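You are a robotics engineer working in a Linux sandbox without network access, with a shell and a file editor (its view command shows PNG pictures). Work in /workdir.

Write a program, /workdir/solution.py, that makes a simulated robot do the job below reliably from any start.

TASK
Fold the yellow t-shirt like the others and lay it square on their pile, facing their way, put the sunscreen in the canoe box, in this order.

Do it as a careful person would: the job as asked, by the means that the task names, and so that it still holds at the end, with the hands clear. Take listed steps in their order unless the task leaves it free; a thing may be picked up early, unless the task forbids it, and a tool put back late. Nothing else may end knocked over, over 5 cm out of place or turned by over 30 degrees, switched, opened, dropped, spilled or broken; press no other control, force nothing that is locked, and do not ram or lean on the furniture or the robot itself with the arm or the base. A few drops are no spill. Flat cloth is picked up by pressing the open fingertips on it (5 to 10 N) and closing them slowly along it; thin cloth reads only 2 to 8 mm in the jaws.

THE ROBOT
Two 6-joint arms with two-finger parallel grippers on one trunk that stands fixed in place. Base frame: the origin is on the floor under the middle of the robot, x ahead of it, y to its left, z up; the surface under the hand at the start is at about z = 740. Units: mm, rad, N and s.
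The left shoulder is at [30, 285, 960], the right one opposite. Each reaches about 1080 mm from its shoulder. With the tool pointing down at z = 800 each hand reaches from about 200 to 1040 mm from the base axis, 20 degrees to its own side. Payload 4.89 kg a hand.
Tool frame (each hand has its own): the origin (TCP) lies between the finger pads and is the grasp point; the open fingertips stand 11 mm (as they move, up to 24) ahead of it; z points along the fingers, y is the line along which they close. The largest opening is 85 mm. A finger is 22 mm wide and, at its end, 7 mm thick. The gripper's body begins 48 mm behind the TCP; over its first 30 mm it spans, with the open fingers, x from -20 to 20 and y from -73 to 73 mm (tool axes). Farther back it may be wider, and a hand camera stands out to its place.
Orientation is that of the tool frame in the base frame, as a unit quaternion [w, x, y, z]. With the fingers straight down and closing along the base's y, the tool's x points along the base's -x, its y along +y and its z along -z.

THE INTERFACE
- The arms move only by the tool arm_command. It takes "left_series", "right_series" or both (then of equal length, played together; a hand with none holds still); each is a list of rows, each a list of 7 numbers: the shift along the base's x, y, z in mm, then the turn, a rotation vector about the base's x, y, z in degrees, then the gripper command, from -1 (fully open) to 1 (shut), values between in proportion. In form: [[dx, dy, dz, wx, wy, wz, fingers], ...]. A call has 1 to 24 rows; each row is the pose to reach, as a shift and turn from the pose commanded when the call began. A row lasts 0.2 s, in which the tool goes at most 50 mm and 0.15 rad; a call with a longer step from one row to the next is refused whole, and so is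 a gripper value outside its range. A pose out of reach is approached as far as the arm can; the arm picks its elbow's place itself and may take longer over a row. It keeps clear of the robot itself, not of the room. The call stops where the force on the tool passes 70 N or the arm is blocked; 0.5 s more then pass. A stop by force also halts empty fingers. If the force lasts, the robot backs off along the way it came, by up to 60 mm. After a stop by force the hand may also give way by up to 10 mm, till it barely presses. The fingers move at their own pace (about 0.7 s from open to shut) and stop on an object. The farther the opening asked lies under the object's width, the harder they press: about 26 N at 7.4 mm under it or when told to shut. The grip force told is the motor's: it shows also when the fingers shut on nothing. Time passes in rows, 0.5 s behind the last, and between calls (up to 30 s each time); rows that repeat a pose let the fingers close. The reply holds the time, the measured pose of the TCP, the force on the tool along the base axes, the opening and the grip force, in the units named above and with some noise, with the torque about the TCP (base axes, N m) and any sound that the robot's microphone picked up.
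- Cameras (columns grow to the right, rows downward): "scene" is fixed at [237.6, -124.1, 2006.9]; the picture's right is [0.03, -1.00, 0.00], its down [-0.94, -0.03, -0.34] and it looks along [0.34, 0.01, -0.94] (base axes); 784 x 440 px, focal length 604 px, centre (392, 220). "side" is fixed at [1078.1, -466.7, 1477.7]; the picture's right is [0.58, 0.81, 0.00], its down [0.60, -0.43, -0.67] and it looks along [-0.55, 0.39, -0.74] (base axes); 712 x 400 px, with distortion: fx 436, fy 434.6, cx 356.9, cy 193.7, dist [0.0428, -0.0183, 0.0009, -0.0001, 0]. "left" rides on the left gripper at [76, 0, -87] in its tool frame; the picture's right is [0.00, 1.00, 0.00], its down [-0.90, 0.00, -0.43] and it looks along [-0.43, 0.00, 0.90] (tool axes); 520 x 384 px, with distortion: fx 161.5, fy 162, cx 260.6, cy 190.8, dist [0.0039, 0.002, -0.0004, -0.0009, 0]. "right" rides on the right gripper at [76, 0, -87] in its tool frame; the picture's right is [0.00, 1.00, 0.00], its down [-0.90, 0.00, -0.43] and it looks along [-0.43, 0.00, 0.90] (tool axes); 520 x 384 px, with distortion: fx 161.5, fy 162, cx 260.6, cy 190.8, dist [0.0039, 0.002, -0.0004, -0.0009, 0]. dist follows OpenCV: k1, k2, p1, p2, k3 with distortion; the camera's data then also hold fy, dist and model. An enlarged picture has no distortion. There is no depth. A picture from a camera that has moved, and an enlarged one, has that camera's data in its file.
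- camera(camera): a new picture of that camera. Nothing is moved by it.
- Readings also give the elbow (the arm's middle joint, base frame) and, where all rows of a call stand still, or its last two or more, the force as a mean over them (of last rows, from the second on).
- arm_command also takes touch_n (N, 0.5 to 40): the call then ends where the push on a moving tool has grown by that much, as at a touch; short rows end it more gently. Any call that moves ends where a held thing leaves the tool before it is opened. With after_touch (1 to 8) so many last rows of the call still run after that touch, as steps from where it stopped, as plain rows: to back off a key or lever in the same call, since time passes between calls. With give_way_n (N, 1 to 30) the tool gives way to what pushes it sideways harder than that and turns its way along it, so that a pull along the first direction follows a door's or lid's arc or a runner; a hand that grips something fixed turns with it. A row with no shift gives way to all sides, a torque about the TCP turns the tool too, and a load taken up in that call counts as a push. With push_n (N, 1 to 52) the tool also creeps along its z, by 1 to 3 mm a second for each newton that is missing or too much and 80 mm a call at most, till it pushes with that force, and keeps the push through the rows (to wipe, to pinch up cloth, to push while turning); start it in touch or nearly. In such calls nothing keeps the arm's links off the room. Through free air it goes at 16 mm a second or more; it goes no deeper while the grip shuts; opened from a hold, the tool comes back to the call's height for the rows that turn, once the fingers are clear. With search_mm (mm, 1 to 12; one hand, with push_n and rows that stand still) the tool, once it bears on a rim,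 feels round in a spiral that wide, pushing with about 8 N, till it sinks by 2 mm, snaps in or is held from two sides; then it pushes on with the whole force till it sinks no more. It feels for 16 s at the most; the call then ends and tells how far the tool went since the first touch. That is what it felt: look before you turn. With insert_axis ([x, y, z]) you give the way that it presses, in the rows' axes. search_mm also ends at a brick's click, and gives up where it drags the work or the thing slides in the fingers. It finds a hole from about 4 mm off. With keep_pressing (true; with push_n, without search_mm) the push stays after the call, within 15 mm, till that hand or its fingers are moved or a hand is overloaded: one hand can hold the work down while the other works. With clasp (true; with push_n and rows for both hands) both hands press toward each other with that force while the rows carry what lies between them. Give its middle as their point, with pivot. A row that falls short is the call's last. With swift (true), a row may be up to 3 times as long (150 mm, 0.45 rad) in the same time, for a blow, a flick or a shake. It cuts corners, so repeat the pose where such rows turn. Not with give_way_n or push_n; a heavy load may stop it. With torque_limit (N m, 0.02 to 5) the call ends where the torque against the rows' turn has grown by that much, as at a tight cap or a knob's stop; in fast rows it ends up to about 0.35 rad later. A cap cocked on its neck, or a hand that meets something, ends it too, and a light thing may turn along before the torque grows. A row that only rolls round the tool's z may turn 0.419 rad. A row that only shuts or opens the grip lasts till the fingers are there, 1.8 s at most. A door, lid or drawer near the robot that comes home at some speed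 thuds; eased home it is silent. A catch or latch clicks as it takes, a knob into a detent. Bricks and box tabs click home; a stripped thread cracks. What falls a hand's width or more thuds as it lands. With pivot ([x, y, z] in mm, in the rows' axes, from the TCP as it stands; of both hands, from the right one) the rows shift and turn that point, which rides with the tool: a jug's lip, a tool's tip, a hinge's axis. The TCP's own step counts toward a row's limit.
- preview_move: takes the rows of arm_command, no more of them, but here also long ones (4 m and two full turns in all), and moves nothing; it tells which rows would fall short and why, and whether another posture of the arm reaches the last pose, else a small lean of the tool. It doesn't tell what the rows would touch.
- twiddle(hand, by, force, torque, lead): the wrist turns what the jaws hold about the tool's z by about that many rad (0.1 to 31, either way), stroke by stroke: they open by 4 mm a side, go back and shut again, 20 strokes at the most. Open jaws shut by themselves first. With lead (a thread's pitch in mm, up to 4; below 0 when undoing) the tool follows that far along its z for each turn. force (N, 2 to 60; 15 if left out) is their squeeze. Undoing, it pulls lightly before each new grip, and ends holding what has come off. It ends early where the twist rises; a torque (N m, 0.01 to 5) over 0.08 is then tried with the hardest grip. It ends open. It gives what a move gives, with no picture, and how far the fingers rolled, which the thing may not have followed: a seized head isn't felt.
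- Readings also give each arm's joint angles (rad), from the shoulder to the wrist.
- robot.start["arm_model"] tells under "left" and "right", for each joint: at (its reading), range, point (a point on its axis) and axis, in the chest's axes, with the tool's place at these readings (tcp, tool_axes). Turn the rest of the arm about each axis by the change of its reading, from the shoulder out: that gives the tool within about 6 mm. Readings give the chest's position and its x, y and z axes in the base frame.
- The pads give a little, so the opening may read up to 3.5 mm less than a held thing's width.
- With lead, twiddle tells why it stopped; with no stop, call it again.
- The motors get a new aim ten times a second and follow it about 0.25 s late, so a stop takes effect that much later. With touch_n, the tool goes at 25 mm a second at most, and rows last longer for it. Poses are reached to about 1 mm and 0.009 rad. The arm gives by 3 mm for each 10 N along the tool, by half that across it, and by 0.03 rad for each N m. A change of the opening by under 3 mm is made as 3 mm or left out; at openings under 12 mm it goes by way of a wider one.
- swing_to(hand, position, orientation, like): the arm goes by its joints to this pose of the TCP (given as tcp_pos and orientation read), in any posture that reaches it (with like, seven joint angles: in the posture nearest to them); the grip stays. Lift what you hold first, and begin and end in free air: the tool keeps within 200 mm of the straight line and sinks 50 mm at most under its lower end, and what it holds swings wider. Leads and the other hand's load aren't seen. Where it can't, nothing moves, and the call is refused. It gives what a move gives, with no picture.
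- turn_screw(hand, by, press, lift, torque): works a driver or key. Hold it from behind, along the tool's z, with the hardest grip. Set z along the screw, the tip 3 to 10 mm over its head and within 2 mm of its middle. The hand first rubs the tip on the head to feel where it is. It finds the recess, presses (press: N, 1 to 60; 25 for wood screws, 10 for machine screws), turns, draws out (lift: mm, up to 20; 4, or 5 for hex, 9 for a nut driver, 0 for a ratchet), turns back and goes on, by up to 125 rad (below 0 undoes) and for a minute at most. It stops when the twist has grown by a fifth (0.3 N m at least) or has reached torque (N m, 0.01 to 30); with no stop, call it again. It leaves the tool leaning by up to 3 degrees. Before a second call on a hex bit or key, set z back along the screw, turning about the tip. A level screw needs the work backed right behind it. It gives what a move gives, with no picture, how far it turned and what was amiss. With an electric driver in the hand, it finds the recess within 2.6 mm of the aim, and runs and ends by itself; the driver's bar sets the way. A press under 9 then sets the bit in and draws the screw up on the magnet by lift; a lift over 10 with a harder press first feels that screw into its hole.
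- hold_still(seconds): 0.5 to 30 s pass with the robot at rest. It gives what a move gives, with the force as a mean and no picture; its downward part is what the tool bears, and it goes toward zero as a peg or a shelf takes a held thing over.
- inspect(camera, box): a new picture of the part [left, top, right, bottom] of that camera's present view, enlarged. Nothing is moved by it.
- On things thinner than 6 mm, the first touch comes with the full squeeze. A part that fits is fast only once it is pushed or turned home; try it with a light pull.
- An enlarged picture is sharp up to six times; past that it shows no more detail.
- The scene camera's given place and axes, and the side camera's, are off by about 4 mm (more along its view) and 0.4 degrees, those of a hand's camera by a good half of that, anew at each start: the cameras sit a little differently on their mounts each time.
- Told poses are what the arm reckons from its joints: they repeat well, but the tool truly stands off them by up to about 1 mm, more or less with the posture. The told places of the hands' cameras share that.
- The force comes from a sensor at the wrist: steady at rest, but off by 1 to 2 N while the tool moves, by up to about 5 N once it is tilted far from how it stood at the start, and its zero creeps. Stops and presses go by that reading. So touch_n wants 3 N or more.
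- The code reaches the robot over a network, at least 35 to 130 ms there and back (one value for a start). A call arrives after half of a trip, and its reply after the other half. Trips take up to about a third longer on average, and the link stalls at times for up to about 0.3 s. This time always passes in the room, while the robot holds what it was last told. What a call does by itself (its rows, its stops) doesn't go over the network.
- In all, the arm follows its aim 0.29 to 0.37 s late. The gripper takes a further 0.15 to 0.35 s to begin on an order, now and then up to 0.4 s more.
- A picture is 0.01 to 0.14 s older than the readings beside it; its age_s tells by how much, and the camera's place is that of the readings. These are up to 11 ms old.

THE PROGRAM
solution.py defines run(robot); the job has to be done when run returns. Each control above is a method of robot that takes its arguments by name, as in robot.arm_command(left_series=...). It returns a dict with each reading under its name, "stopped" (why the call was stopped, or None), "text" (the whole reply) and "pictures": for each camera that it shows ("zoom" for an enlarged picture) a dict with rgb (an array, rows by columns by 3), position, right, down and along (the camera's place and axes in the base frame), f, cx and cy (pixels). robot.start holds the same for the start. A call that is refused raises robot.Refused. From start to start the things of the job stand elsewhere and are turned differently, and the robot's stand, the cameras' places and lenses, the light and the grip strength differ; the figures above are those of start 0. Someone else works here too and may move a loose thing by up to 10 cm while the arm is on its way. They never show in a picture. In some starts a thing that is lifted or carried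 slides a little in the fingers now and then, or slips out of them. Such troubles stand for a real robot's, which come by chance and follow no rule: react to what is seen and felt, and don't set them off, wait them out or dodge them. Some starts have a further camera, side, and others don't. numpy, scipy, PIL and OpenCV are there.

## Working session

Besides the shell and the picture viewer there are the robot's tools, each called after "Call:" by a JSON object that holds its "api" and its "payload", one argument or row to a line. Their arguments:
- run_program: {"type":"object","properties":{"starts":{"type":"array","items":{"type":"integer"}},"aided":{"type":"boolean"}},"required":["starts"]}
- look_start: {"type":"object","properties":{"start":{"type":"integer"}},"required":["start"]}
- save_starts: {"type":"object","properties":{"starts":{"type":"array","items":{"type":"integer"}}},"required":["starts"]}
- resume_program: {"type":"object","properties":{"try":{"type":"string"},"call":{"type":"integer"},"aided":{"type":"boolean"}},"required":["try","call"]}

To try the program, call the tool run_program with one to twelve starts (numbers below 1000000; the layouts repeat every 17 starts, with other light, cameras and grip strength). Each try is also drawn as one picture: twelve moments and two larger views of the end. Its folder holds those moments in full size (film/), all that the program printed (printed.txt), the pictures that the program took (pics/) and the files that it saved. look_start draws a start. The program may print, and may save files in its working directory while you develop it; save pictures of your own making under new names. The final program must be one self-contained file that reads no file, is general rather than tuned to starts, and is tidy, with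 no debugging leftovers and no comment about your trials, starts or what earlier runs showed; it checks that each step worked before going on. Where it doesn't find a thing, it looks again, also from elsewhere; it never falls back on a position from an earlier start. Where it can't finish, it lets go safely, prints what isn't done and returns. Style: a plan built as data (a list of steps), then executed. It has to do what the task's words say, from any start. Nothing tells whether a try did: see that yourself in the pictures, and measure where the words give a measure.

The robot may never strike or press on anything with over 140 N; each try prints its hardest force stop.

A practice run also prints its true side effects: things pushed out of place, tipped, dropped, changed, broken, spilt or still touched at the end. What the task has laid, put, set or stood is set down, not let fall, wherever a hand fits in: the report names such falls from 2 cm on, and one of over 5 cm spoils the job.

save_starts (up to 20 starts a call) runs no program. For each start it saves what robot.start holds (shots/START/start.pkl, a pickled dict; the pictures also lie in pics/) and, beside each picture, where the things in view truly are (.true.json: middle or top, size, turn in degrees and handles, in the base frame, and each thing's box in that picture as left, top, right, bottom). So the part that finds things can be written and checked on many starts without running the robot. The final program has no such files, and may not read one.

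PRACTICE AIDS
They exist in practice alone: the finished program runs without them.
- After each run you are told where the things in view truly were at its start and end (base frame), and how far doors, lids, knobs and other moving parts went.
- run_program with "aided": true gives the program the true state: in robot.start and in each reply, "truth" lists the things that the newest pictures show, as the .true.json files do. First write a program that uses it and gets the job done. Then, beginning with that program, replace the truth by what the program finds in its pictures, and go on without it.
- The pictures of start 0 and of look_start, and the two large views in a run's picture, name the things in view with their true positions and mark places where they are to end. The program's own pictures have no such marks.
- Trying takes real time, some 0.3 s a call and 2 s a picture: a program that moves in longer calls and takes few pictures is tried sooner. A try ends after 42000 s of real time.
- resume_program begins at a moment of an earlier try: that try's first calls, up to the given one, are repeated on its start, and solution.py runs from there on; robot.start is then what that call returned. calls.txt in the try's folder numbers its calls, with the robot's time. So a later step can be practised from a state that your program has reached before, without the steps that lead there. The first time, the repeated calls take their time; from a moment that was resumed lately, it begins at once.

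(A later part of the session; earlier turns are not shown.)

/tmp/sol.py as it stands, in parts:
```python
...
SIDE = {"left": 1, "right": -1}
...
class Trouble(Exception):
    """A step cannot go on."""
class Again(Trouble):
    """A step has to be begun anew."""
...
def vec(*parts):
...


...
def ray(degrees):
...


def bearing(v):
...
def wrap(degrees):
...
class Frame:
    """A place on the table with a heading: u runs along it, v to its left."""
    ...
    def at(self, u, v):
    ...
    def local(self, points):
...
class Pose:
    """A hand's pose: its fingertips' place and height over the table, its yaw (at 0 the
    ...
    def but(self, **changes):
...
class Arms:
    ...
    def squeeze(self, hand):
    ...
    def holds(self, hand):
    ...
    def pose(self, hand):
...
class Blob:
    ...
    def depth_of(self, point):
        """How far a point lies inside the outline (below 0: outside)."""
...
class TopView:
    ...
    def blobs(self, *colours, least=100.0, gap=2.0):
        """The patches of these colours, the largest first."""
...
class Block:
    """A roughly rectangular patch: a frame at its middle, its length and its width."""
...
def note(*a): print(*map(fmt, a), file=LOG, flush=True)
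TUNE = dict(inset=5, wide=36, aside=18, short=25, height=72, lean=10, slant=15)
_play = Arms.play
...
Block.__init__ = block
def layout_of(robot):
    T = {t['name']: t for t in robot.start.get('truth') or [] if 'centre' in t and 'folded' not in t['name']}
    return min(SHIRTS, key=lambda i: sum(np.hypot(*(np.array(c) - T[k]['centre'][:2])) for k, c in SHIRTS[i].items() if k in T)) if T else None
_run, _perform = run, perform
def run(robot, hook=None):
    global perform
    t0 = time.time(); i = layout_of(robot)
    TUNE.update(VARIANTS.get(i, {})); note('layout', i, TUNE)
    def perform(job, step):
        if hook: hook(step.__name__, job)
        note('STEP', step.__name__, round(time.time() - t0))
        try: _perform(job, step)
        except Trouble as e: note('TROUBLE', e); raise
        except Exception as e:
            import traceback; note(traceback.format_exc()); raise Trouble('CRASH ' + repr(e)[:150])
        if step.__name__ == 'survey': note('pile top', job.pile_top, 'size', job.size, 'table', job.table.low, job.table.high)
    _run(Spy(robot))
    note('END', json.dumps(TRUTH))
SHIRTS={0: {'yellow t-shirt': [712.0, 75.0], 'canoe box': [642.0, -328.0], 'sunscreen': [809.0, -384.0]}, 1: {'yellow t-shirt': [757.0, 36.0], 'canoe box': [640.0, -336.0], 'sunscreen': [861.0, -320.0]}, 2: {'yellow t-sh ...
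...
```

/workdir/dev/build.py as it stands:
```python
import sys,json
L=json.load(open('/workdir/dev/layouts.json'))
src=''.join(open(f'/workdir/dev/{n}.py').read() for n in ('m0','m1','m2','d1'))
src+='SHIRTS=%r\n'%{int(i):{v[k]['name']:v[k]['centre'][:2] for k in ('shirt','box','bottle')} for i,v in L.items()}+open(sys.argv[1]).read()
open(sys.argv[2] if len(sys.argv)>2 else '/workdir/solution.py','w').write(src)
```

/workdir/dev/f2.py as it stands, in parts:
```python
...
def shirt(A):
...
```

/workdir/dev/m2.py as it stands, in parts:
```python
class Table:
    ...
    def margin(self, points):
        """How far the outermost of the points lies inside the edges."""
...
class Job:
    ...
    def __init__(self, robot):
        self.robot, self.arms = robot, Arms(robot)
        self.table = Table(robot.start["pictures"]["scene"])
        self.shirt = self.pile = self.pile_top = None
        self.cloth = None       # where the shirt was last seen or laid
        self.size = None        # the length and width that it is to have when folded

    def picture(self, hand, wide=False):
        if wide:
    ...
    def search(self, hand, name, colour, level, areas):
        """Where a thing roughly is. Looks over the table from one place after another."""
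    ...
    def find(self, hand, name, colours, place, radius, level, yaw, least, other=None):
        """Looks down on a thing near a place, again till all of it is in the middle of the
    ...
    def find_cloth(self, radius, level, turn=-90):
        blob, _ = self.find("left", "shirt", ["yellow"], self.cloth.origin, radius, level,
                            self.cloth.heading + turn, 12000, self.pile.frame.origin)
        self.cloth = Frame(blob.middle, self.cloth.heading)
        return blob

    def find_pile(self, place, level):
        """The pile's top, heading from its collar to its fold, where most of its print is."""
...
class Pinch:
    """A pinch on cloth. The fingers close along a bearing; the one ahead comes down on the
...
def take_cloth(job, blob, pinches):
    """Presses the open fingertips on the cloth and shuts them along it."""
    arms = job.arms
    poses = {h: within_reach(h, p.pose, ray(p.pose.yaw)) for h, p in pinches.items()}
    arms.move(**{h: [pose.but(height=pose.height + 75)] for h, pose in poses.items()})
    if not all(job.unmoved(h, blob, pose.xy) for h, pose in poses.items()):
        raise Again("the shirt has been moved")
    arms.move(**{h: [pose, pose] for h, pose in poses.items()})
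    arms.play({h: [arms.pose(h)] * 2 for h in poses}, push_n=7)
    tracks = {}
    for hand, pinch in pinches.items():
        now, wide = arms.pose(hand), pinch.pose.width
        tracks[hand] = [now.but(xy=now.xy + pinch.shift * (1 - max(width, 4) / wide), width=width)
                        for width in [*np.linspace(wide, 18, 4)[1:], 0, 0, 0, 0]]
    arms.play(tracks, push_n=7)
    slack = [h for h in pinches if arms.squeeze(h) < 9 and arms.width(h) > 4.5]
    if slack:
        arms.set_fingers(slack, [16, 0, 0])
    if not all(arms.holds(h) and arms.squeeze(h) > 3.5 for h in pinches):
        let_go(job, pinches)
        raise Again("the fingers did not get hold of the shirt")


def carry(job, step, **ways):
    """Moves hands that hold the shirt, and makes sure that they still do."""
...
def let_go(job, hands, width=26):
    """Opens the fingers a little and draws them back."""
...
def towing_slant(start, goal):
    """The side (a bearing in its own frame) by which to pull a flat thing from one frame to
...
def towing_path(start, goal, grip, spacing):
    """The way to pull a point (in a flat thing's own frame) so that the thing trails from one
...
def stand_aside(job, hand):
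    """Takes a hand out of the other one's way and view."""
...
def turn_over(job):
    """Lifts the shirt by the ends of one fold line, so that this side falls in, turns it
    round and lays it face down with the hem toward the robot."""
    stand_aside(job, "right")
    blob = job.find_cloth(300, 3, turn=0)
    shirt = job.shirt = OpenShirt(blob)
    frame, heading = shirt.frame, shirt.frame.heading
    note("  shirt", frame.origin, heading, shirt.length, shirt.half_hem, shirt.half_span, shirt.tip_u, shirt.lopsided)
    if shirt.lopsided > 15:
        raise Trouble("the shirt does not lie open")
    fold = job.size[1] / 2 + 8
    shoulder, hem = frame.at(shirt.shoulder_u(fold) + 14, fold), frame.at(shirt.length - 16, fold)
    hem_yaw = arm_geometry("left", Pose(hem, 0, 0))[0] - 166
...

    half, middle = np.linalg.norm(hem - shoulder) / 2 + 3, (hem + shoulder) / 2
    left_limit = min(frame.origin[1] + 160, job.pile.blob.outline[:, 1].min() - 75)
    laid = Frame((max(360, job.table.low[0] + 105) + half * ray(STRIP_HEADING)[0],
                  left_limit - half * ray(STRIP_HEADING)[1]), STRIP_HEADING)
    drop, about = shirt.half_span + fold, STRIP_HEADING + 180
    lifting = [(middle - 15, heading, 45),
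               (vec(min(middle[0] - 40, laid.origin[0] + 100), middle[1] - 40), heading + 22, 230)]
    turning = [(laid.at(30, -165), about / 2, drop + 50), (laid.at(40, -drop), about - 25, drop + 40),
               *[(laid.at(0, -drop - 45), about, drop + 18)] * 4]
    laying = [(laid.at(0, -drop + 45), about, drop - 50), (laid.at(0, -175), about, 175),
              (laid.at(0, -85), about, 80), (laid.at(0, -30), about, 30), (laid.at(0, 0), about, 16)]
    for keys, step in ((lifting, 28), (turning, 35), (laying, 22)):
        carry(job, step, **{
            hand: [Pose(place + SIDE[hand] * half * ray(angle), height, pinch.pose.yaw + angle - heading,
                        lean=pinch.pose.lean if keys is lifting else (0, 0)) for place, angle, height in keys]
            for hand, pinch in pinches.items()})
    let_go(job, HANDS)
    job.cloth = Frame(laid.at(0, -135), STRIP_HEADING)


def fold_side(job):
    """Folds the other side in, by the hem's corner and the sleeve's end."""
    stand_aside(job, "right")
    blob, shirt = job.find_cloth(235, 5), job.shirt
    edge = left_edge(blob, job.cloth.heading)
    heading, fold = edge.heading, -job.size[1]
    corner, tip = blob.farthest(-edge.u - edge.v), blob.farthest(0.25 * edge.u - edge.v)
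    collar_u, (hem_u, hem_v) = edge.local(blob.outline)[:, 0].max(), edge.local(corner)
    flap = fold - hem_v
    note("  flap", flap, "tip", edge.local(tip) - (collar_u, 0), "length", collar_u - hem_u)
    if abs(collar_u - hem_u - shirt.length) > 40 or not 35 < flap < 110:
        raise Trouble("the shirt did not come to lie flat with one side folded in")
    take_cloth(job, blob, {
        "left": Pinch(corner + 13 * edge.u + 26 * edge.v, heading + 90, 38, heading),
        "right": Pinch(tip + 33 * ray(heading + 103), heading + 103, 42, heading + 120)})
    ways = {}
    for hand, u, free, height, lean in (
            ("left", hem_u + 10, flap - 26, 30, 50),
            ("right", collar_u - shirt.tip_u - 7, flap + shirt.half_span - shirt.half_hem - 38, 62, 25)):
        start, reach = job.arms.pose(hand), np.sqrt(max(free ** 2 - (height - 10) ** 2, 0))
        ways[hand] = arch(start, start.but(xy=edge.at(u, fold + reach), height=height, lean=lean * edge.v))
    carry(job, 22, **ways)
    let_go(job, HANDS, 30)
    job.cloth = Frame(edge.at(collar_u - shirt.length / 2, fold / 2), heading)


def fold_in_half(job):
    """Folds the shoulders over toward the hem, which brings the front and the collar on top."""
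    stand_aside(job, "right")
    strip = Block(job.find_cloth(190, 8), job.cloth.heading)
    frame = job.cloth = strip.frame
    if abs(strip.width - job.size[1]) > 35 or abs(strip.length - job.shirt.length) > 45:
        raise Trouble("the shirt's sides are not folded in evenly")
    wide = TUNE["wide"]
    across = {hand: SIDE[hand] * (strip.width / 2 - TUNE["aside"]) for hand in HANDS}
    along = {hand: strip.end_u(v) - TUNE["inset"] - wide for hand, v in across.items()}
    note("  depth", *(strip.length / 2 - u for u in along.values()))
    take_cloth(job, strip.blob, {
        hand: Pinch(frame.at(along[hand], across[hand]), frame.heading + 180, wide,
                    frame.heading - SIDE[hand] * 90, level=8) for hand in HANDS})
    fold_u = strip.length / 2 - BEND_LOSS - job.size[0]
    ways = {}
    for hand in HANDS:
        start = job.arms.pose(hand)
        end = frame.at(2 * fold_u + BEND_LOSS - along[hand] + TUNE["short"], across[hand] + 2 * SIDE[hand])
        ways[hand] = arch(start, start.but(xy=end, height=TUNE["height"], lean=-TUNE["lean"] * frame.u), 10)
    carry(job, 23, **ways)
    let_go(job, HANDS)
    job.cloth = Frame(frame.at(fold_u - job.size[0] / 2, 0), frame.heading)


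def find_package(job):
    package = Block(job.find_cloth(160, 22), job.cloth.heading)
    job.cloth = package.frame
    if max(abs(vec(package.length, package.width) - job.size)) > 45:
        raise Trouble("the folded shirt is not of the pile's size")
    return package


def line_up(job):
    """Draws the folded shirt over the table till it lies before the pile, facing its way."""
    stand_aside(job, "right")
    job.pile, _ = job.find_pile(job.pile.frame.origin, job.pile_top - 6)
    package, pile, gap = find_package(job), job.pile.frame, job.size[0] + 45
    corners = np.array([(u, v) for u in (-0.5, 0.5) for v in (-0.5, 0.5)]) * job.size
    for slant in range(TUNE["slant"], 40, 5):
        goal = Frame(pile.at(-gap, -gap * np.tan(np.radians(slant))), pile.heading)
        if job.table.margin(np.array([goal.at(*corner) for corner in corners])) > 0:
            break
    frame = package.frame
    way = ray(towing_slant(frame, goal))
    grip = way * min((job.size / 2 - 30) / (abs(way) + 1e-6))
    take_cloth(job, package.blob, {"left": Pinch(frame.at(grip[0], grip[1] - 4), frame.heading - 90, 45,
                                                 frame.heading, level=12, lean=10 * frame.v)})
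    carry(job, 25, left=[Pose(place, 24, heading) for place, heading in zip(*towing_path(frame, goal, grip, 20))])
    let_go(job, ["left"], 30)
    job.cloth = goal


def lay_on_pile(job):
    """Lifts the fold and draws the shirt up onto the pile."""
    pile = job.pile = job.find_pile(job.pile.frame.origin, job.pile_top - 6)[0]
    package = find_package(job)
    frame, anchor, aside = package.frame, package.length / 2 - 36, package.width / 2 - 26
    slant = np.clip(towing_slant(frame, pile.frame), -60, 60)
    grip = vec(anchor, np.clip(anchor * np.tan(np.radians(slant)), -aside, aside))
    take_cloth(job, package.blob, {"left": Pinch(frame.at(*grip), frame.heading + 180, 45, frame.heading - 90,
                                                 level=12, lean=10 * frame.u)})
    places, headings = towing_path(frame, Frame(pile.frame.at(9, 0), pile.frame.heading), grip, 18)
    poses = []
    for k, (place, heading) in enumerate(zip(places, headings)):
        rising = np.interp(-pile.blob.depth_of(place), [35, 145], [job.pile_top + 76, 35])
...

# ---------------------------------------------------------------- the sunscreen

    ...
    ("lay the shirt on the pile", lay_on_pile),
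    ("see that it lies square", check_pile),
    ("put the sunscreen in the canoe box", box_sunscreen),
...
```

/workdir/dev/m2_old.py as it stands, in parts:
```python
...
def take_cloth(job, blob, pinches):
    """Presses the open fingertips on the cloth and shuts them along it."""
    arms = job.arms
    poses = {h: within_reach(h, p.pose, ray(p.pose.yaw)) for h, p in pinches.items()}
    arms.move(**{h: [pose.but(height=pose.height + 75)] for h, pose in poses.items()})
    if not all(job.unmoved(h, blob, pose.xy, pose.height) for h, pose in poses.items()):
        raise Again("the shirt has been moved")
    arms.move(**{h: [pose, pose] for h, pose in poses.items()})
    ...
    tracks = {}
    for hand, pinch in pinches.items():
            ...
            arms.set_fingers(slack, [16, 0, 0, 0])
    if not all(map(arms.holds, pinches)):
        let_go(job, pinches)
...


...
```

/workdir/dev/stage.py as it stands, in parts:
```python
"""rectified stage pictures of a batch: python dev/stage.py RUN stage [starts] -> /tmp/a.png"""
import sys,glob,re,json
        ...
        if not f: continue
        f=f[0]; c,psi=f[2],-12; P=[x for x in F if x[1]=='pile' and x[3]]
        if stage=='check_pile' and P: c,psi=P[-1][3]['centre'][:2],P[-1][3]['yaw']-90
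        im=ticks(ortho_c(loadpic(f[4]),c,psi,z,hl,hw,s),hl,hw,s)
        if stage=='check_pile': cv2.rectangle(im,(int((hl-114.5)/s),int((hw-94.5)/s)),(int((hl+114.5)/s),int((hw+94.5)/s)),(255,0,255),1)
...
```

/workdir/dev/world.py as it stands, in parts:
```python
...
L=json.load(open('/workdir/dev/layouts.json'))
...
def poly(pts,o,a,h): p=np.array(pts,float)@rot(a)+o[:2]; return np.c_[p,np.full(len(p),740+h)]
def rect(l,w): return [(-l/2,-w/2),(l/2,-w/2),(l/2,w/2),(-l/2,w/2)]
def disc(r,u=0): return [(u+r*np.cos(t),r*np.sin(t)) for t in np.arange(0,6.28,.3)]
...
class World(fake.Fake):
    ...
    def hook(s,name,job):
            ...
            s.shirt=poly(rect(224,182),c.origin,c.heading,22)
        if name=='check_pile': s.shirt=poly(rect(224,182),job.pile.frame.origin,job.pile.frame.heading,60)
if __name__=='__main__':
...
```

View /tmp/a.png

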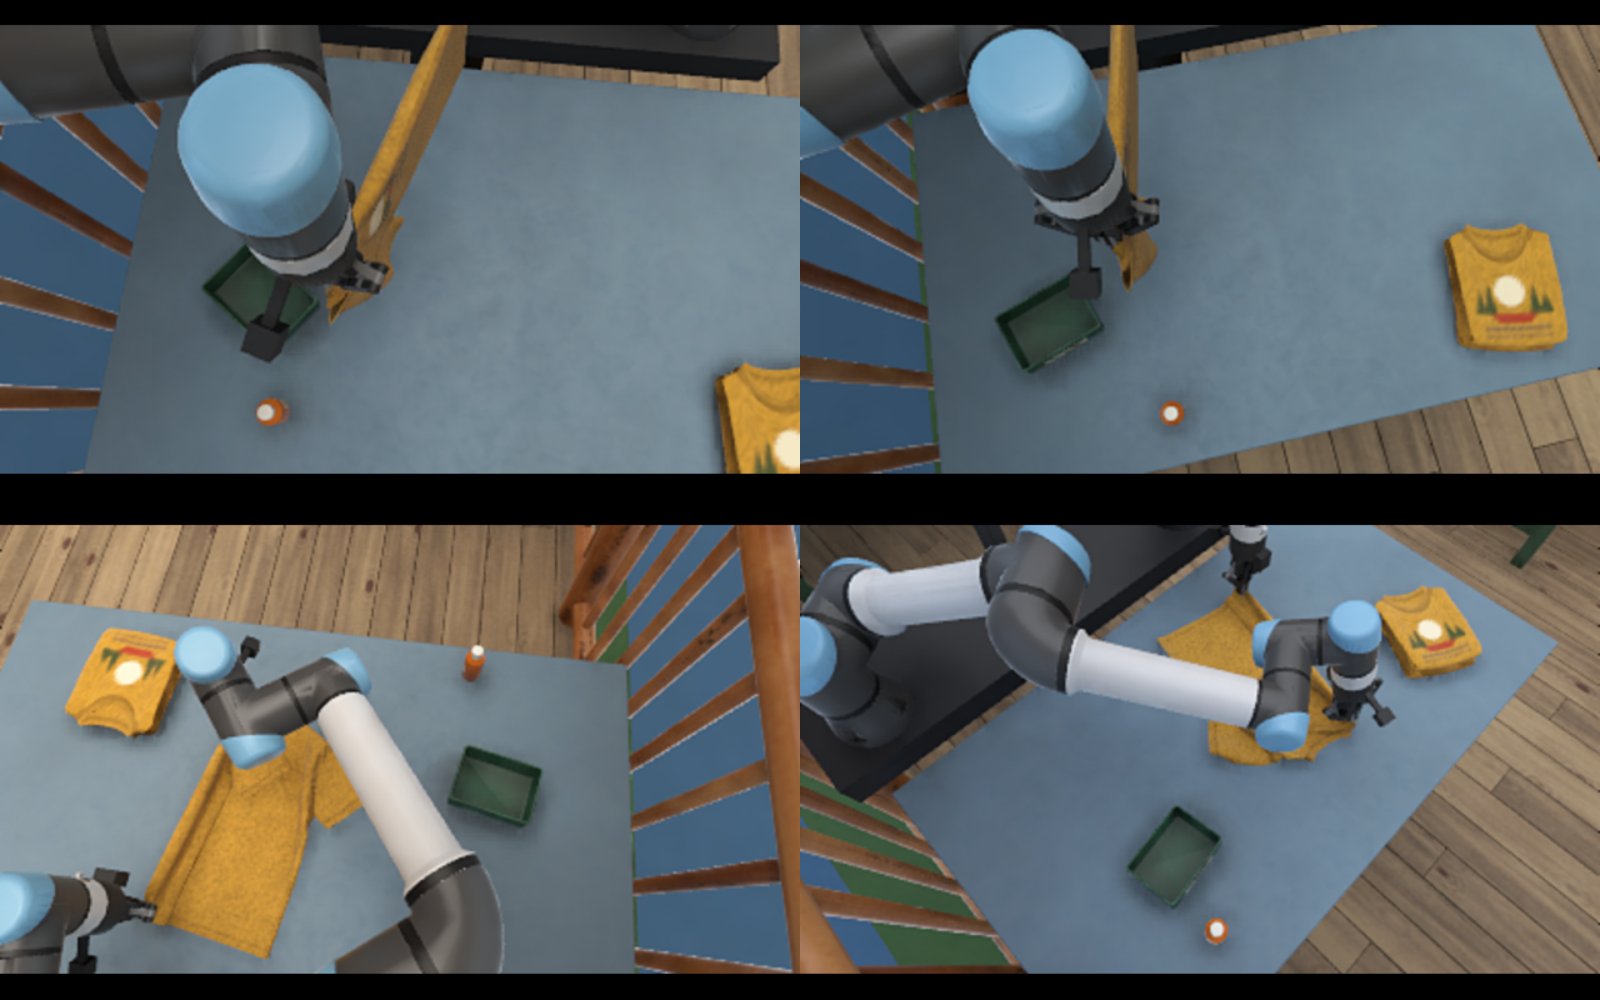

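```bash
cd /workdir; cp dev/m2.py dev/m2_015.py; python - <<'E'
import re
p='dev/m2.py'; s=open(p).read()
def rep(a,b):
    global s
    assert s.count(a)==1,(s.count(a),a); s=s.replace(a,b)
rep('''    if not all(arms.holds(h) and arms.squeeze(h) > 3.5 for h in pinches):''','''    if not all(map(arms.holds, pinches)):''')
rep('''    turning = [(laid.at(30, -165), about / 2, drop + 50), (laid.at(40, -drop), about - 25, drop + 40),
               *[(laid.at(0, -drop - 45), about, drop + 18)] * 4]
    laying = [(laid.at(0, -drop + 45), about, drop - 50), (laid.at(0, -175), about, 175),
              (laid.at(0, -85), about, 80), (laid.at(0, -30), about, 30), (laid.at(0, 0), about, 16)]
''','''    drag = TUNE["drag"]
    turning = [(laid.at(30, -165), about / 2, drop + 50), (laid.at(40, -drop), about - 25, drop + 40),
               *[(laid.at(0, -drop - 45 - drag), about, drop + 18)] * 4]
    laying = [(laid.at(0, v), about, height) for v, height in (
        (-drop + 45 - 0.7 * drag, drop - 50), (-175 - 0.5 * drag, 175), (-85 - 0.15 * drag, 80), (-30, 30), (0, 16))]
''')
rep('''flap + shirt.half_span - shirt.half_hem - 38, 62, 25)''','''flap + shirt.half_span - shirt.half_hem - TUNE["pull"], 62, 25)''')
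rep('''along[hand] + TUNE["short"], across''','''along[hand] + TUNE["short"] + TUNE["skew"] * SIDE[hand], across''')
a=s.index('def find_package'); b=s.index('# ---------------------------------------------------------------- the sunscreen')
s=s[:a]+'''def find_package(job):
    """The folded shirt's outline. Its place is reckoned from the fold, which lies firmest."""
    blob, view = job.find_cloth(160, 22)
    package = Block(blob, job.cloth.heading)
    job.cloth = Frame(package.frame.at((package.length - job.size[0]) / 2, 0), package.frame.heading)
    if max(abs(vec(package.length, package.width) - job.size)) > 45:
        raise Trouble("the folded shirt is not of the pile's size")
    job.emblem = job.cloth.local(emblem_on(blob, view))
    note("  emblem", job.emblem)
    return package


def emblem_on(blob, view):
    """The middle of the white part of the print."""
    for patch in view.blobs("white", least=300):
        if blob.depth_of(patch.middle) > 0:
            return patch.middle
    raise Trouble("the shirt's front does not show")


def edge_grip(job, slant):
    """The point near the folded shirt's edge, at a bearing in its own frame, to pull it by."""
    return ray(slant) * min((job.size / 2 - 30) / (abs(ray(slant)) + 1e-6))


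def line_up(job):
    """Draws the folded shirt over the table till it lies before the pile, facing its way."""
    stand_aside(job, "right")
    job.pile, _ = job.find_pile(job.pile.frame.origin, job.pile_top - 6)
    package, pile, gap = find_package(job), job.pile.frame, job.size[0] + 45
    corners = np.array([(u, v) for u in (-0.5, 0.5) for v in (-0.5, 0.5)]) * job.size
    for slant in range(TUNE["slant"], 60, 4):
        goal = Frame(pile.at(-gap, -gap * np.tan(np.radians(slant))), pile.heading)
        if job.table.margin(np.array([goal.at(*corner) for corner in corners])) > 0:
            break
    frame = job.cloth
    note("  to go", frame.local(goal.origin), goal.heading - frame.heading, towing_slant(frame, goal))
    if abs(wrap(goal.heading - frame.heading)) < 12 and np.linalg.norm(goal.origin - frame.origin) < 60:
        return
    grip = edge_grip(job, towing_slant(frame, goal))
    take_cloth(job, package.blob, {"left": Pinch(frame.at(grip[0], grip[1] - 4), frame.heading - 90, 45,
                                                 frame.heading, level=12, lean=10 * frame.v)})
    carry(job, 25, left=[Pose(place, 24, heading) for place, heading in zip(*towing_path(frame, goal, grip, 20))])
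    let_go(job, ["left"], 30)
    job.cloth = goal


def lay_on_pile(job):
    """Lifts a corner of the fold and draws the shirt up onto the pile."""
    pile = job.pile = job.find_pile(job.pile.frame.origin, job.pile_top - 6)[0]
    package = find_package(job)
    frame, anchor, aside = job.cloth, job.size[0] / 2 - 36, package.width / 2 - 26
    slant = np.clip(towing_slant(frame, pile.frame), -60, 60)
    grip = vec(anchor, np.clip(anchor * np.tan(np.radians(slant)), -aside, aside))
    note("  grip", grip, slant)
    take_cloth(job, package.blob, {"left": Pinch(frame.at(*grip), frame.heading + 180, 45, frame.heading - 90,
                                                 level=12, lean=10 * frame.u)})
    places, headings = towing_path(frame, Frame(pile.frame.at(*TUNE["aim"]), pile.frame.heading), grip, 18)
    poses = []
    for k, (place, heading) in enumerate(zip(places, headings)):
        rising = np.interp(-pile.blob.depth_of(place), [35, 145], [job.pile_top + 76, 35])
        sinking = job.pile_top + np.interp(18 * (len(places) - 1 - k), [0, 25, 110, 190], [26, 34, 49, 79])
        poses.append(Pose(place, min(rising, sinking), heading - 90))
    carry(job, 25, left=poses)
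    let_go(job, ["left"], 30)


def square_up(job):
    """Measures how the shirt lies on the pile, and draws it into place if it is off."""
    pile = job.pile.frame
    blob, view = job.find("left", "shirt", ["yellow"], pile.origin, 170, job.pile_top + 22, pile.heading - 90, 12000)
    off = pile.local(emblem_on(blob, view)) - job.emblem
    top = Block(blob, pile.heading)
    note("stack", off, "union", pile.local(top.frame.origin), top.length, top.width, top.frame.heading - pile.heading)
    if max(abs(off)) < 16:
        return
    slant = bearing(-off)
    grip, inward = edge_grip(job, slant), pile.heading + 90 * round(slant / 90) + 180
    take_cloth(job, blob, {"left": Pinch(pile.at(*(off + grip)), inward, 45, pile.heading - 45, job.pile_top + 12)})
    now = job.arms.pose("left")
    carry(job, 12, left=[now.but(height=now.height + 15), now.but(xy=pile.at(*(grip + 5 * ray(slant))), height=now.height + 15)])
    let_go(job, ["left"], 30)
    raise Again("the shirt does not lie square on the pile")


'''+s[b:]
rep('''    ("see that it lies square", check_pile),''','''    ("square it up with the pile", square_up),''')
rep('''        blob, _ = self.find("left", "shirt", ["yellow"], self.cloth.origin, radius, level,
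                            self.cloth.heading + turn, 12000, self.pile.frame.origin)
        self.cloth = Frame(blob.middle, self.cloth.heading)
        return blob
''','''        blob, view = self.find("left", "shirt", ["yellow"], self.cloth.origin, radius, level,
                               self.cloth.heading + turn, 12000, self.pile.frame.origin)
        self.cloth = Frame(blob.middle, self.cloth.heading)
        return blob, view
''')
rep('''    blob = job.find_cloth(300, 3, turn=0)''','''    blob, _ = job.find_cloth(300, 3, turn=0)''')
rep('''    blob, shirt = job.find_cloth(235, 5), job.shirt''','''    blob, shirt = job.find_cloth(235, 5)[0], job.shirt''')
rep('''Block(job.find_cloth(190, 8), job.cloth.heading)''','''Block(job.find_cloth(190, 8)[0], job.cloth.heading)''')
rep('''        self.size = None        # the length and width that it is to have when folded
''','''        self.size = None        # the length and width that it is to have when folded
        self.emblem = None      # where on the folded shirt its print lies
''')
open(p,'w').write(s)

p='dev/d1.py'; s=open(p).read()
rep("TUNE = dict(inset=5, wide=36, aside=18, short=25, height=72, lean=10, slant=15)","TUNE = dict(drag=35, pull=50, inset=-5, wide=38, aside=18, short=20, skew=5, height=55, lean=10, slant=38, aim=(11, 0))")
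a=s.index('def layout_of'); b=s.index('_run, _perform')
s=s[:a]+'''def layout_of(job):
    return min(SHIRTS, key=lambda i: np.hypot(*(job.pile.frame.origin - SHIRTS[i][1])) + .5 * np.hypot(*(job.cloth.origin - SHIRTS[i][0])))
'''+s[b:]
rep('''    t0 = time.time(); i = layout_of(robot)
    TUNE.update(VARIANTS.get(i, {})); note('layout', i, TUNE)
''','''    t0 = time.time()
''')
rep('''        if step.__name__ == 'survey': note(''','''        if step.__name__ == 'survey': i = layout_of(job); TUNE.update(VARIANTS.get(i, {})); note('layout', i, VARIANTS.get(i, {}))
        if step.__name__ == 'survey': note(''')
open(p,'w').write(s)
p='dev/build.py'; s=open(p).read()
rep("{int(i):{v[k]['name']:v[k]['centre'][:2] for k in ('shirt','box','bottle')} for i,v in L.items()}","{int(i):[v[k]['centre'][:2] for k in ('shirt','pile')] for i,v in L.items()}")
open(p,'w').write(s)
p='dev/stage.py'; s=open(p).read()
rep("""v=re.search(r'\\{.*\\}',open(d+'/log.txt').readline()); v=' '.join(str(x) for x in eval(v[0]).values()) if v else ''""","""v=re.search(r'layout \\d+ (\\{.*\\})',open(d+'/log.txt').read()); v=' '.join(k[:2]+str(x) for k,x in eval(v[1]).items()) if v else ''""")
s=s.replace("'check_pile'","'square_up'")
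rep("""        f=f[0]; c,psi=f[2],-12; P=[x for x in F if x[1]=='pile' and x[3]]
        if stage=='square_up' and P: c,psi=P[-1][3]['centre'][:2],P[-1][3]['yaw']-90
""","""        f=f[-1 if stage=='square_up' else 0]; c,psi=f[2],-12; log=open(d+'/log.txt').read()
        if stage in('square_up','lay_on_pile'):
            m=re.findall(r'FOUND pile.*\\n  block (\\[.*?\\]) (\\S+)',log)[-1]; psi=float(m[1])
            if stage=='square_up': c=json.loads(m[0])
""")
open(p,'w').write(s)
E
cat > dev/b3.py <<'E'
VARIANTS={2:dict(drag=35,pull=50),4:dict(drag=55,pull=50,inset=-10,wide=40),5:dict(drag=35,pull=62,slant=30),12:dict(drag=55,pull=62,skew=0),
 15:dict(drag=35,pull=50,height=68,short=25),0:dict(drag=55,pull=50,slant=30),1:dict(drag=35,pull=62,inset=-10,wide=40),3:dict(drag=55,pull=62,height=68,short=25),
 6:dict(drag=35,pull=50,skew=0,aim=(-14,0)),10:dict(drag=55,pull=50,inset=0,wide=34,slant=30),13:dict(drag=35,pull=62,inset=0,wide=34),16:dict(drag=55,pull=62,aim=(11,-24))}
E
python dev/build.py dev/b3.py /tmp/sol.py; cat dev/world.py
```

```text
"""fake robot + painted world, to run the whole plan offline"""
import sys,json,os; sys.path.insert(0,'/workdir/dev'); os.chdir('/tmp')
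import numpy as np, cv2, fake, vis
L=json.load(open('/workdir/dev/layouts.json'))
TAB=(100,118,132);YEL=(215,160,50);ORA=(200,90,25);WH=(225,220,210);GR=(30,60,45)
def rot(a): a=np.radians(a); return np.array([[np.cos(a),np.sin(a)],[-np.sin(a),np.cos(a)]])
def poly(pts,o,a,h): p=np.array(pts,float)@rot(a)+o[:2]; return np.c_[p,np.full(len(p),740+h)]
def rect(l,w): return [(-l/2,-w/2),(l/2,-w/2),(l/2,w/2),(-l/2,w/2)]
def disc(r,u=0): return [(u+r*np.cos(t),r*np.sin(t)) for t in np.arange(0,6.28,.3)]
HALF=[(12,0),(0,52),(42,165),(100,252),(184,197),(172,166),(446,166)]
class World(fake.Fake):
    def __init__(s,i):
        super().__init__(i); s.l=l=L[str(i)]; t=l['shirt']; n=np.array(t['neck'][:2]); d=np.mean(t['own_corners'][:2],0)[:2]-n; a=np.degrees(np.arctan2(d[1],d[0]))
        s.start=dict(s.start,truth=[t,l['box']]); s.near={0:249,1:285,5:241,6:291,7:241,9:291,12:241,13:291,15:291}.get(i,191); s.left={0:750,1:708,3:750,7:745}.get(i,798)
        s.shirt=poly(HALF+[(u,-v) for u,v in HALF[::-1]],n-12*d/np.linalg.norm(d),a,3)
    def shapes(s):
        l=s.l; C,pa=np.array(l['pile']['centre']),l['pile']['yaw']-90; b=np.array(l['bottle']['centre'])
        return [(TAB,poly(rect(750,1300),np.array([s.near+375,s.left-650]),0,0)),(YEL,poly(rect(220,178),C,pa,31)),(WH,poly(disc(27,15),C,pa,40)),(GR,poly(disc(14,70),C,pa,40)),(YEL,s.shirt),
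          (GR,poly(rect(150,110),np.array(l['box']['centre']),l['box']['yaw'],55))]+[(ORA,poly(disc(19),b,0,h)) for h in range(0,76,5)]+[(WH,poly(disc(12),b,0,h)) for h in (80,86,92,98)]
    def render(s,h,box):
        p,R=s.pr(h); k=520/(box[2]-box[0])
        c=dict(position=p+R.apply([76,0,-87]),right=R.apply([0,1,0]),down=R.apply([-.9027,0,-.4302]),along=R.apply([-.4302,0,.9027]),f=161.5*k,cx=(260-box[0])*k,cy=(191-box[1])*k)
        im=np.full((int((box[3]-box[1])*k),520,3),(110,90,65),np.uint8)
        for col,P in s.shapes():
            P=np.vstack([np.linspace(a,b,12) for a,b in zip(P,np.roll(P,-1,0))]); P=P[(P-c['position'])@c['along']>30]
            if len(P)>2: cv2.fillPoly(im,[np.round(vis.project(c,P)*16).astype(np.int32)],col,cv2.LINE_AA,4)
        return dict(c,rgb=im)
    def camera(s,camera): return dict(s.r,pictures={camera:s.render(camera,[0,0,520,384])})
    def inspect(s,camera,box): return dict(s.r,pictures={'zoom':s.render(camera,box)})
    def arm_command(s,**kw):
        r=super().arm_command(**kw)
        if s.tag=='box_sunscreen':
            if r['right_width']<5: r['right_width']=37; s.held=True
            elif getattr(s,'held',0): s.l['bottle']['centre']=list(r['right_tcp_pos']); s.held=False
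        return r
    def hook(s,name,job):
        s.tag=name; c=job.cloth
        if name=='fold_side':
            e=c.at(3,135); s.shirt=poly([(-215,0),(205,0),(225,-40),(215,-90),(225,-140),(180,-235),(120,-325),(45,-280),(45,-245),(-215,-258)],e,c.heading-1,5)
        if name=='fold_in_half': s.shirt=poly(rect(440,182),c.at(10,0),c.heading,8)
        if name in('line_up','lay_on_pile'):
            s.shirt=poly(rect(224,182),c.origin,c.heading,22)
        if name=='check_pile': s.shirt=poly(rect(224,182),job.pile.frame.origin,job.pile.frame.heading,60)
if __name__=='__main__':
    src=open(sys.argv[1]).read()
    for i in (eval(sys.argv[2]) if len(sys.argv)>2 else range(17)):
        g={}; exec(compile(src,sys.argv[1],'exec'),g); w=World(i); paths=[]
        tp=g['towing_path']
        def spy(start,goal,grip,sp):
            P,H=tp(start,goal,grip,sp); C,pa=np.array(w.l['pile']['centre'][:2]),w.l['pile']['yaw']-90
            gap=1e3
            for p,h in zip(P,H):
                c=p-grip@rot(h); R=poly(rect(224,182),c,h,0)[:,:2]; R=np.vstack([np.linspace(a,b,15) for a,b in zip(R,np.roll(R,-1,0))])
                q=np.abs((R-C)@rot(pa).T)-[114,95]; gap=min(gap,np.linalg.norm(np.maximum(q,0),axis=1).min())
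            paths.append('from %s to %s grip %s n%d head %d..%d gap %d'%(start.origin.round(),goal.origin.round(),grip.round(),len(P),H.min(),H.max(),gap)); return P,H
        g['towing_path']=spy
        g['run'](w,w.hook); print(i,'t=%d'%w.t,w.report(),*paths,sep='\n   ')
```

```bash
cd /workdir; python - <<'E'
p='dev/world.py'; s=open(p).read()
s=s.replace("(YEL,s.shirt),","(YEL,s.shirt),(WH,getattr(s,'emb',np.zeros((3,3)))),")
s=s.replace("s.shirt=poly(rect(224,182),c.origin,c.heading,22)","s.shirt=poly(rect(224,182),c.origin,c.heading,22); s.emb=poly(disc(27,8),c.origin,c.heading,22)")
s=s.replace("if name=='check_pile': s.shirt=poly(rect(224,182),job.pile.frame.origin,job.pile.frame.heading,60)","if name=='square_up': f=job.pile.frame; o=f.at(*eval(os.environ.get('OFF','(0,0)'))); s.shirt=poly(rect(224,182),o,f.heading,60); s.emb=poly(disc(27,8),o,f.heading,60)")
open(p,'w').write(s)
E
time python dev/world.py /tmp/sol.py 2>&1 | cut -c1-200 | head -120
```

```text
The shirt lies folded on the pile, and the sunscreen is in the canoe box.
0
   t=146
   {}
   from [401. 233.] to [491. 295.] grip [83. 19.] n7 head -8..12 gap 44
   from [491. 295.] to [731. 511.] grip [77. 44.] n18 head 11..12 gap 0
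The shirt lies folded on the pile, and the sunscreen is in the canoe box.
1
   t=149
   {}
   from [432. 172.] to [588. 237.] grip [83. 21.] n9 head -9..7 gap 51
   from [588. 237.] to [838. 486.] grip [77. 60.] n20 head 6..7 gap 0
The shirt lies folded on the pile, and the sunscreen is in the canoe box.
2
   t=150
   {('fold_in_half', 'gap'): (24.74, 'w0w1/w1w2')}
   from [402. 279.] to [545. 272.] grip [ 83. -40.] n9 head -7..19 gap 51
   from [545. 272.] to [742. 564.] grip [77. 60.] n20 head 17..19 gap 0
The shirt lies folded on the pile, and the sunscreen is in the canoe box.
3
   t=150
   {}
   from [402. 191.] to [427. 272.] grip [48. 63.] n6 head -9..7 gap 51
   from [427. 272.] to [677. 521.] grip [77. 60.] n20 head 6..7 gap 0
The shirt lies folded on the pile, and the sunscreen is in the canoe box.
4
   t=148
   {('fold_in_half', 'gap'): (19.58, 'w0w1/w1w2')}
   from [402. 286.] to [375. 428.] grip [-28.  63.] n8 head -13..-13 gap 51
   from [375. 428.] to [697. 571.] grip [77. 60.] n20 head -14..-13 gap 0
The shirt lies folded on the pile, and the sunscreen is in the canoe box.
5
   t=148
   {('fold_in_half', 'gap'): (27.88, 'w1w2/w1w2')}
   from [402. 270.] to [538. 444.] grip [38. 63.] n12 head -12..-5 gap 44
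   from [538. 444.] to [834. 570.] grip [77. 44.] n18 head -7..-6 gap 0
The shirt lies folded on the pile, and the sunscreen is in the canoe box.
6
   t=152
   {}
   from [445. 289.] to [523. 440.] grip [10. 63.] n9 head -18..-13 gap 51
   from [523. 440.] to [833. 561.] grip [77. 60.] n19 head -18..-15 gap 0
The shirt lies folded on the pile, and the sunscreen is in the canoe box.
7
   t=146
   {}
   from [402. 217.] to [475. 274.] grip [83. 54.] n6 head -9..0 gap 51
   from [475. 274.] to [760. 481.] grip [77. 60.] n20 head -2..-1 gap 0
The shirt lies folded on the pile, and the sunscreen is in the canoe box.
8
   t=147
   {('fold_in_half', 'gap'): (25.5, 'w0w1/w1w2')}
   from [402. 277.] to [528. 312.] grip [83.  9.] n7 head -9..5 gap 51
   from [528. 312.] to [786. 551.] grip [77. 60.] n20 head 4..6 gap 0
The shirt lies folded on the pile, and the sunscreen is in the canoe box.
9
   t=147
   {('fold_in_half', 'gap'): (29.82, 'w1w2/w2fl')}
   from [436. 287.] to [445. 399.] grip [-11.  63.] n6 head -14..-13 gap 51
   from [445. 399.] to [770. 535.] grip [77. 60.] n20 head -15..-13 gap 0
The shirt lies folded on the pile, and the sunscreen is in the canoe box.
10
   t=150
   {('turn_over', 'gap'): (22.0, 'e1e2/w0w1'), ('fold_in_half', 'gap'): (18.34, 'w0w1/w1w2')}
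   from [402. 292.] to [396. 578.] grip [-31.  63.] n15 head -28..-13 gap 32
   from [396. 578.] to [718. 584.] grip [77. 44.] n18 head -29..-28 gap 0
The shirt lies folded on the pile, and the sunscreen is in the canoe box.
11
   t=147
   {('fold_in_half', 'gap'): (19.66, 'w0w1/w1w2')}
   from [401. 288.] to [478. 330.] grip [83. 50.] n5 head -10..-5 gap 51
   from [478. 330.] to [780. 511.] grip [77. 60.] n20 head -7..-6 gap 0
The shirt lies folded on the pile, and the sunscreen is in the canoe box.
12
   t=149
   {('fold_in_half', 'gap'): (25.55, 'w0w1/w1w2')}
   from [401. 278.] to [449. 386.] grip [18. 63.] n6 head -12..-9 gap 51
   from [448. 386.] to [760. 550.] grip [77. 60.] n20 head -10..-9 gap 0
The shirt lies folded on the pile, and the sunscreen is in the canoe box.
13
   t=147
   {}
   from [448. 251.] to [490. 349.] grip [26. 63.] n6 head -12..-4 gap 51
   from [490. 349.] to [786. 540.] grip [77. 60.] n20 head -5..-4 gap 0
The shirt lies folded on the pile, and the sunscreen is in the canoe box.
14
   t=152
   {('fold_in_half', 'gap'): (26.65, 'w1w2/w1w2')}
   from [402. 273.] to [414. 512.] grip [-26.  63.] n13 head -27..-13 gap 51
   from [414. 512.] to [761. 573.] grip [77. 60.] n20 head -28..-26 gap 0
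The shirt lies folded on the pile, and the sunscreen is in the canoe box.
15
   t=149
   {}
   from [432. 284.] to [526. 292.] grip [ 83. -30.] n6 head -7..12 gap 51
   from [526. 292.] to [753. 562.] grip [77. 60.] n20 head 11..12 gap 0
The shirt lies folded on the pile, and the sunscreen is in the canoe box.
16
   t=148
   {}
   from [402. 263.] to [468. 365.] grip [26. 63.] n7 head -12..-11 gap 51
   from [468. 365.] to [780. 495.] grip [77. 60.] n19 head -17..-11 gap 0
real	0m49.425s
user	0m47.751s
sys	0m3.289s
```

```bash
cd /workdir; OFF="(-22,-20)" python dev/world.py /tmp/sol.py "[6,3]" 2>&1 | cut -c1-200; tail -22 /tmp/log.txt | cut -c1-160; python dev/build.py dev/b3.py
```

```text
Could not square it up with the pile: the shirt does not lie square on the pile.
Not done: square it up with the pile; put the sunscreen in the canoe box.
6
   t=159
   {}
   from [445. 289.] to [523. 440.] grip [10. 63.] n9 head -18..-13 gap 51
   from [523. 440.] to [833. 561.] grip [77. 60.] n19 head -18..-15 gap 0
Could not square it up with the pile: the shirt does not lie square on the pile.
Not done: square it up with the pile; put the sunscreen in the canoe box.
3
   t=156
   {}
   from [402. 191.] to [427. 272.] grip [48. 63.] n6 head -9..7 gap 51
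   from [427. 272.] to [677. 521.] grip [77. 60.] n20 head 6..7 gap 0
  changed 0.0
  t=139.1   | l (729 571) h52 y-82 F[0, 0, 0] w45.0 g0 
  t=140.0 {'push_n': 7}  | l (729 571) h52 y-82 F[0, 0, 0] w45.0 g0 
  t=141.9 {'push_n': 7}  | l (709 568) h52 y-82 F[0, 0, 0] w3.3 g25 
  t=143.4   | l (729 594) h67 y-82 F[0, 0, 0] w3.3 g25 
  t=145.3   | l (729 594) h132 y-82 F[0, 0, 0] w30.0 g0 
AGAIN the shirt does not lie square on the pile
  t=146.6   | l (671 479) h248 y-82 F[0, 0, 0] w30.0 g0 
FOUND shirt [651.4, 503.6] 44498 null
  block [651.1, 503.6] 8.4 235.3 193.5
stack [-21.9, -19.7] union [-16.9, -13.4] 235.3 193.5 0.4
  t=147.9   | l (729 571) h127 y-82 F[0, 0, 0] w45.0 g0 
  changed 0.0
  t=149.0   | l (729 571) h52 y-82 F[0, 0, 0] w45.0 g0 
  t=149.9 {'push_n': 7}  | l (729 571) h52 y-82 F[0, 0, 0] w45.0 g0 
  t=151.8 {'push_n': 7}  | l (709 568) h52 y-82 F[0, 0, 0] w3.3 g25 
  t=153.3   | l (729 594) h67 y-82 F[0, 0, 0] w3.3 g25 
  t=155.2   | l (729 594) h132 y-82 F[0, 0, 0] w30.0 g0 
AGAIN the shirt does not lie square on the pile
TROUBLE the shirt does not lie square on the pile
  t=156.1   | l (729 594) h180 y-82 F[0, 0, 0] w30.0 g0 | r (580 -290) h220 y77 F[0, 0, 0] w26.0 g0 
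END {}
```

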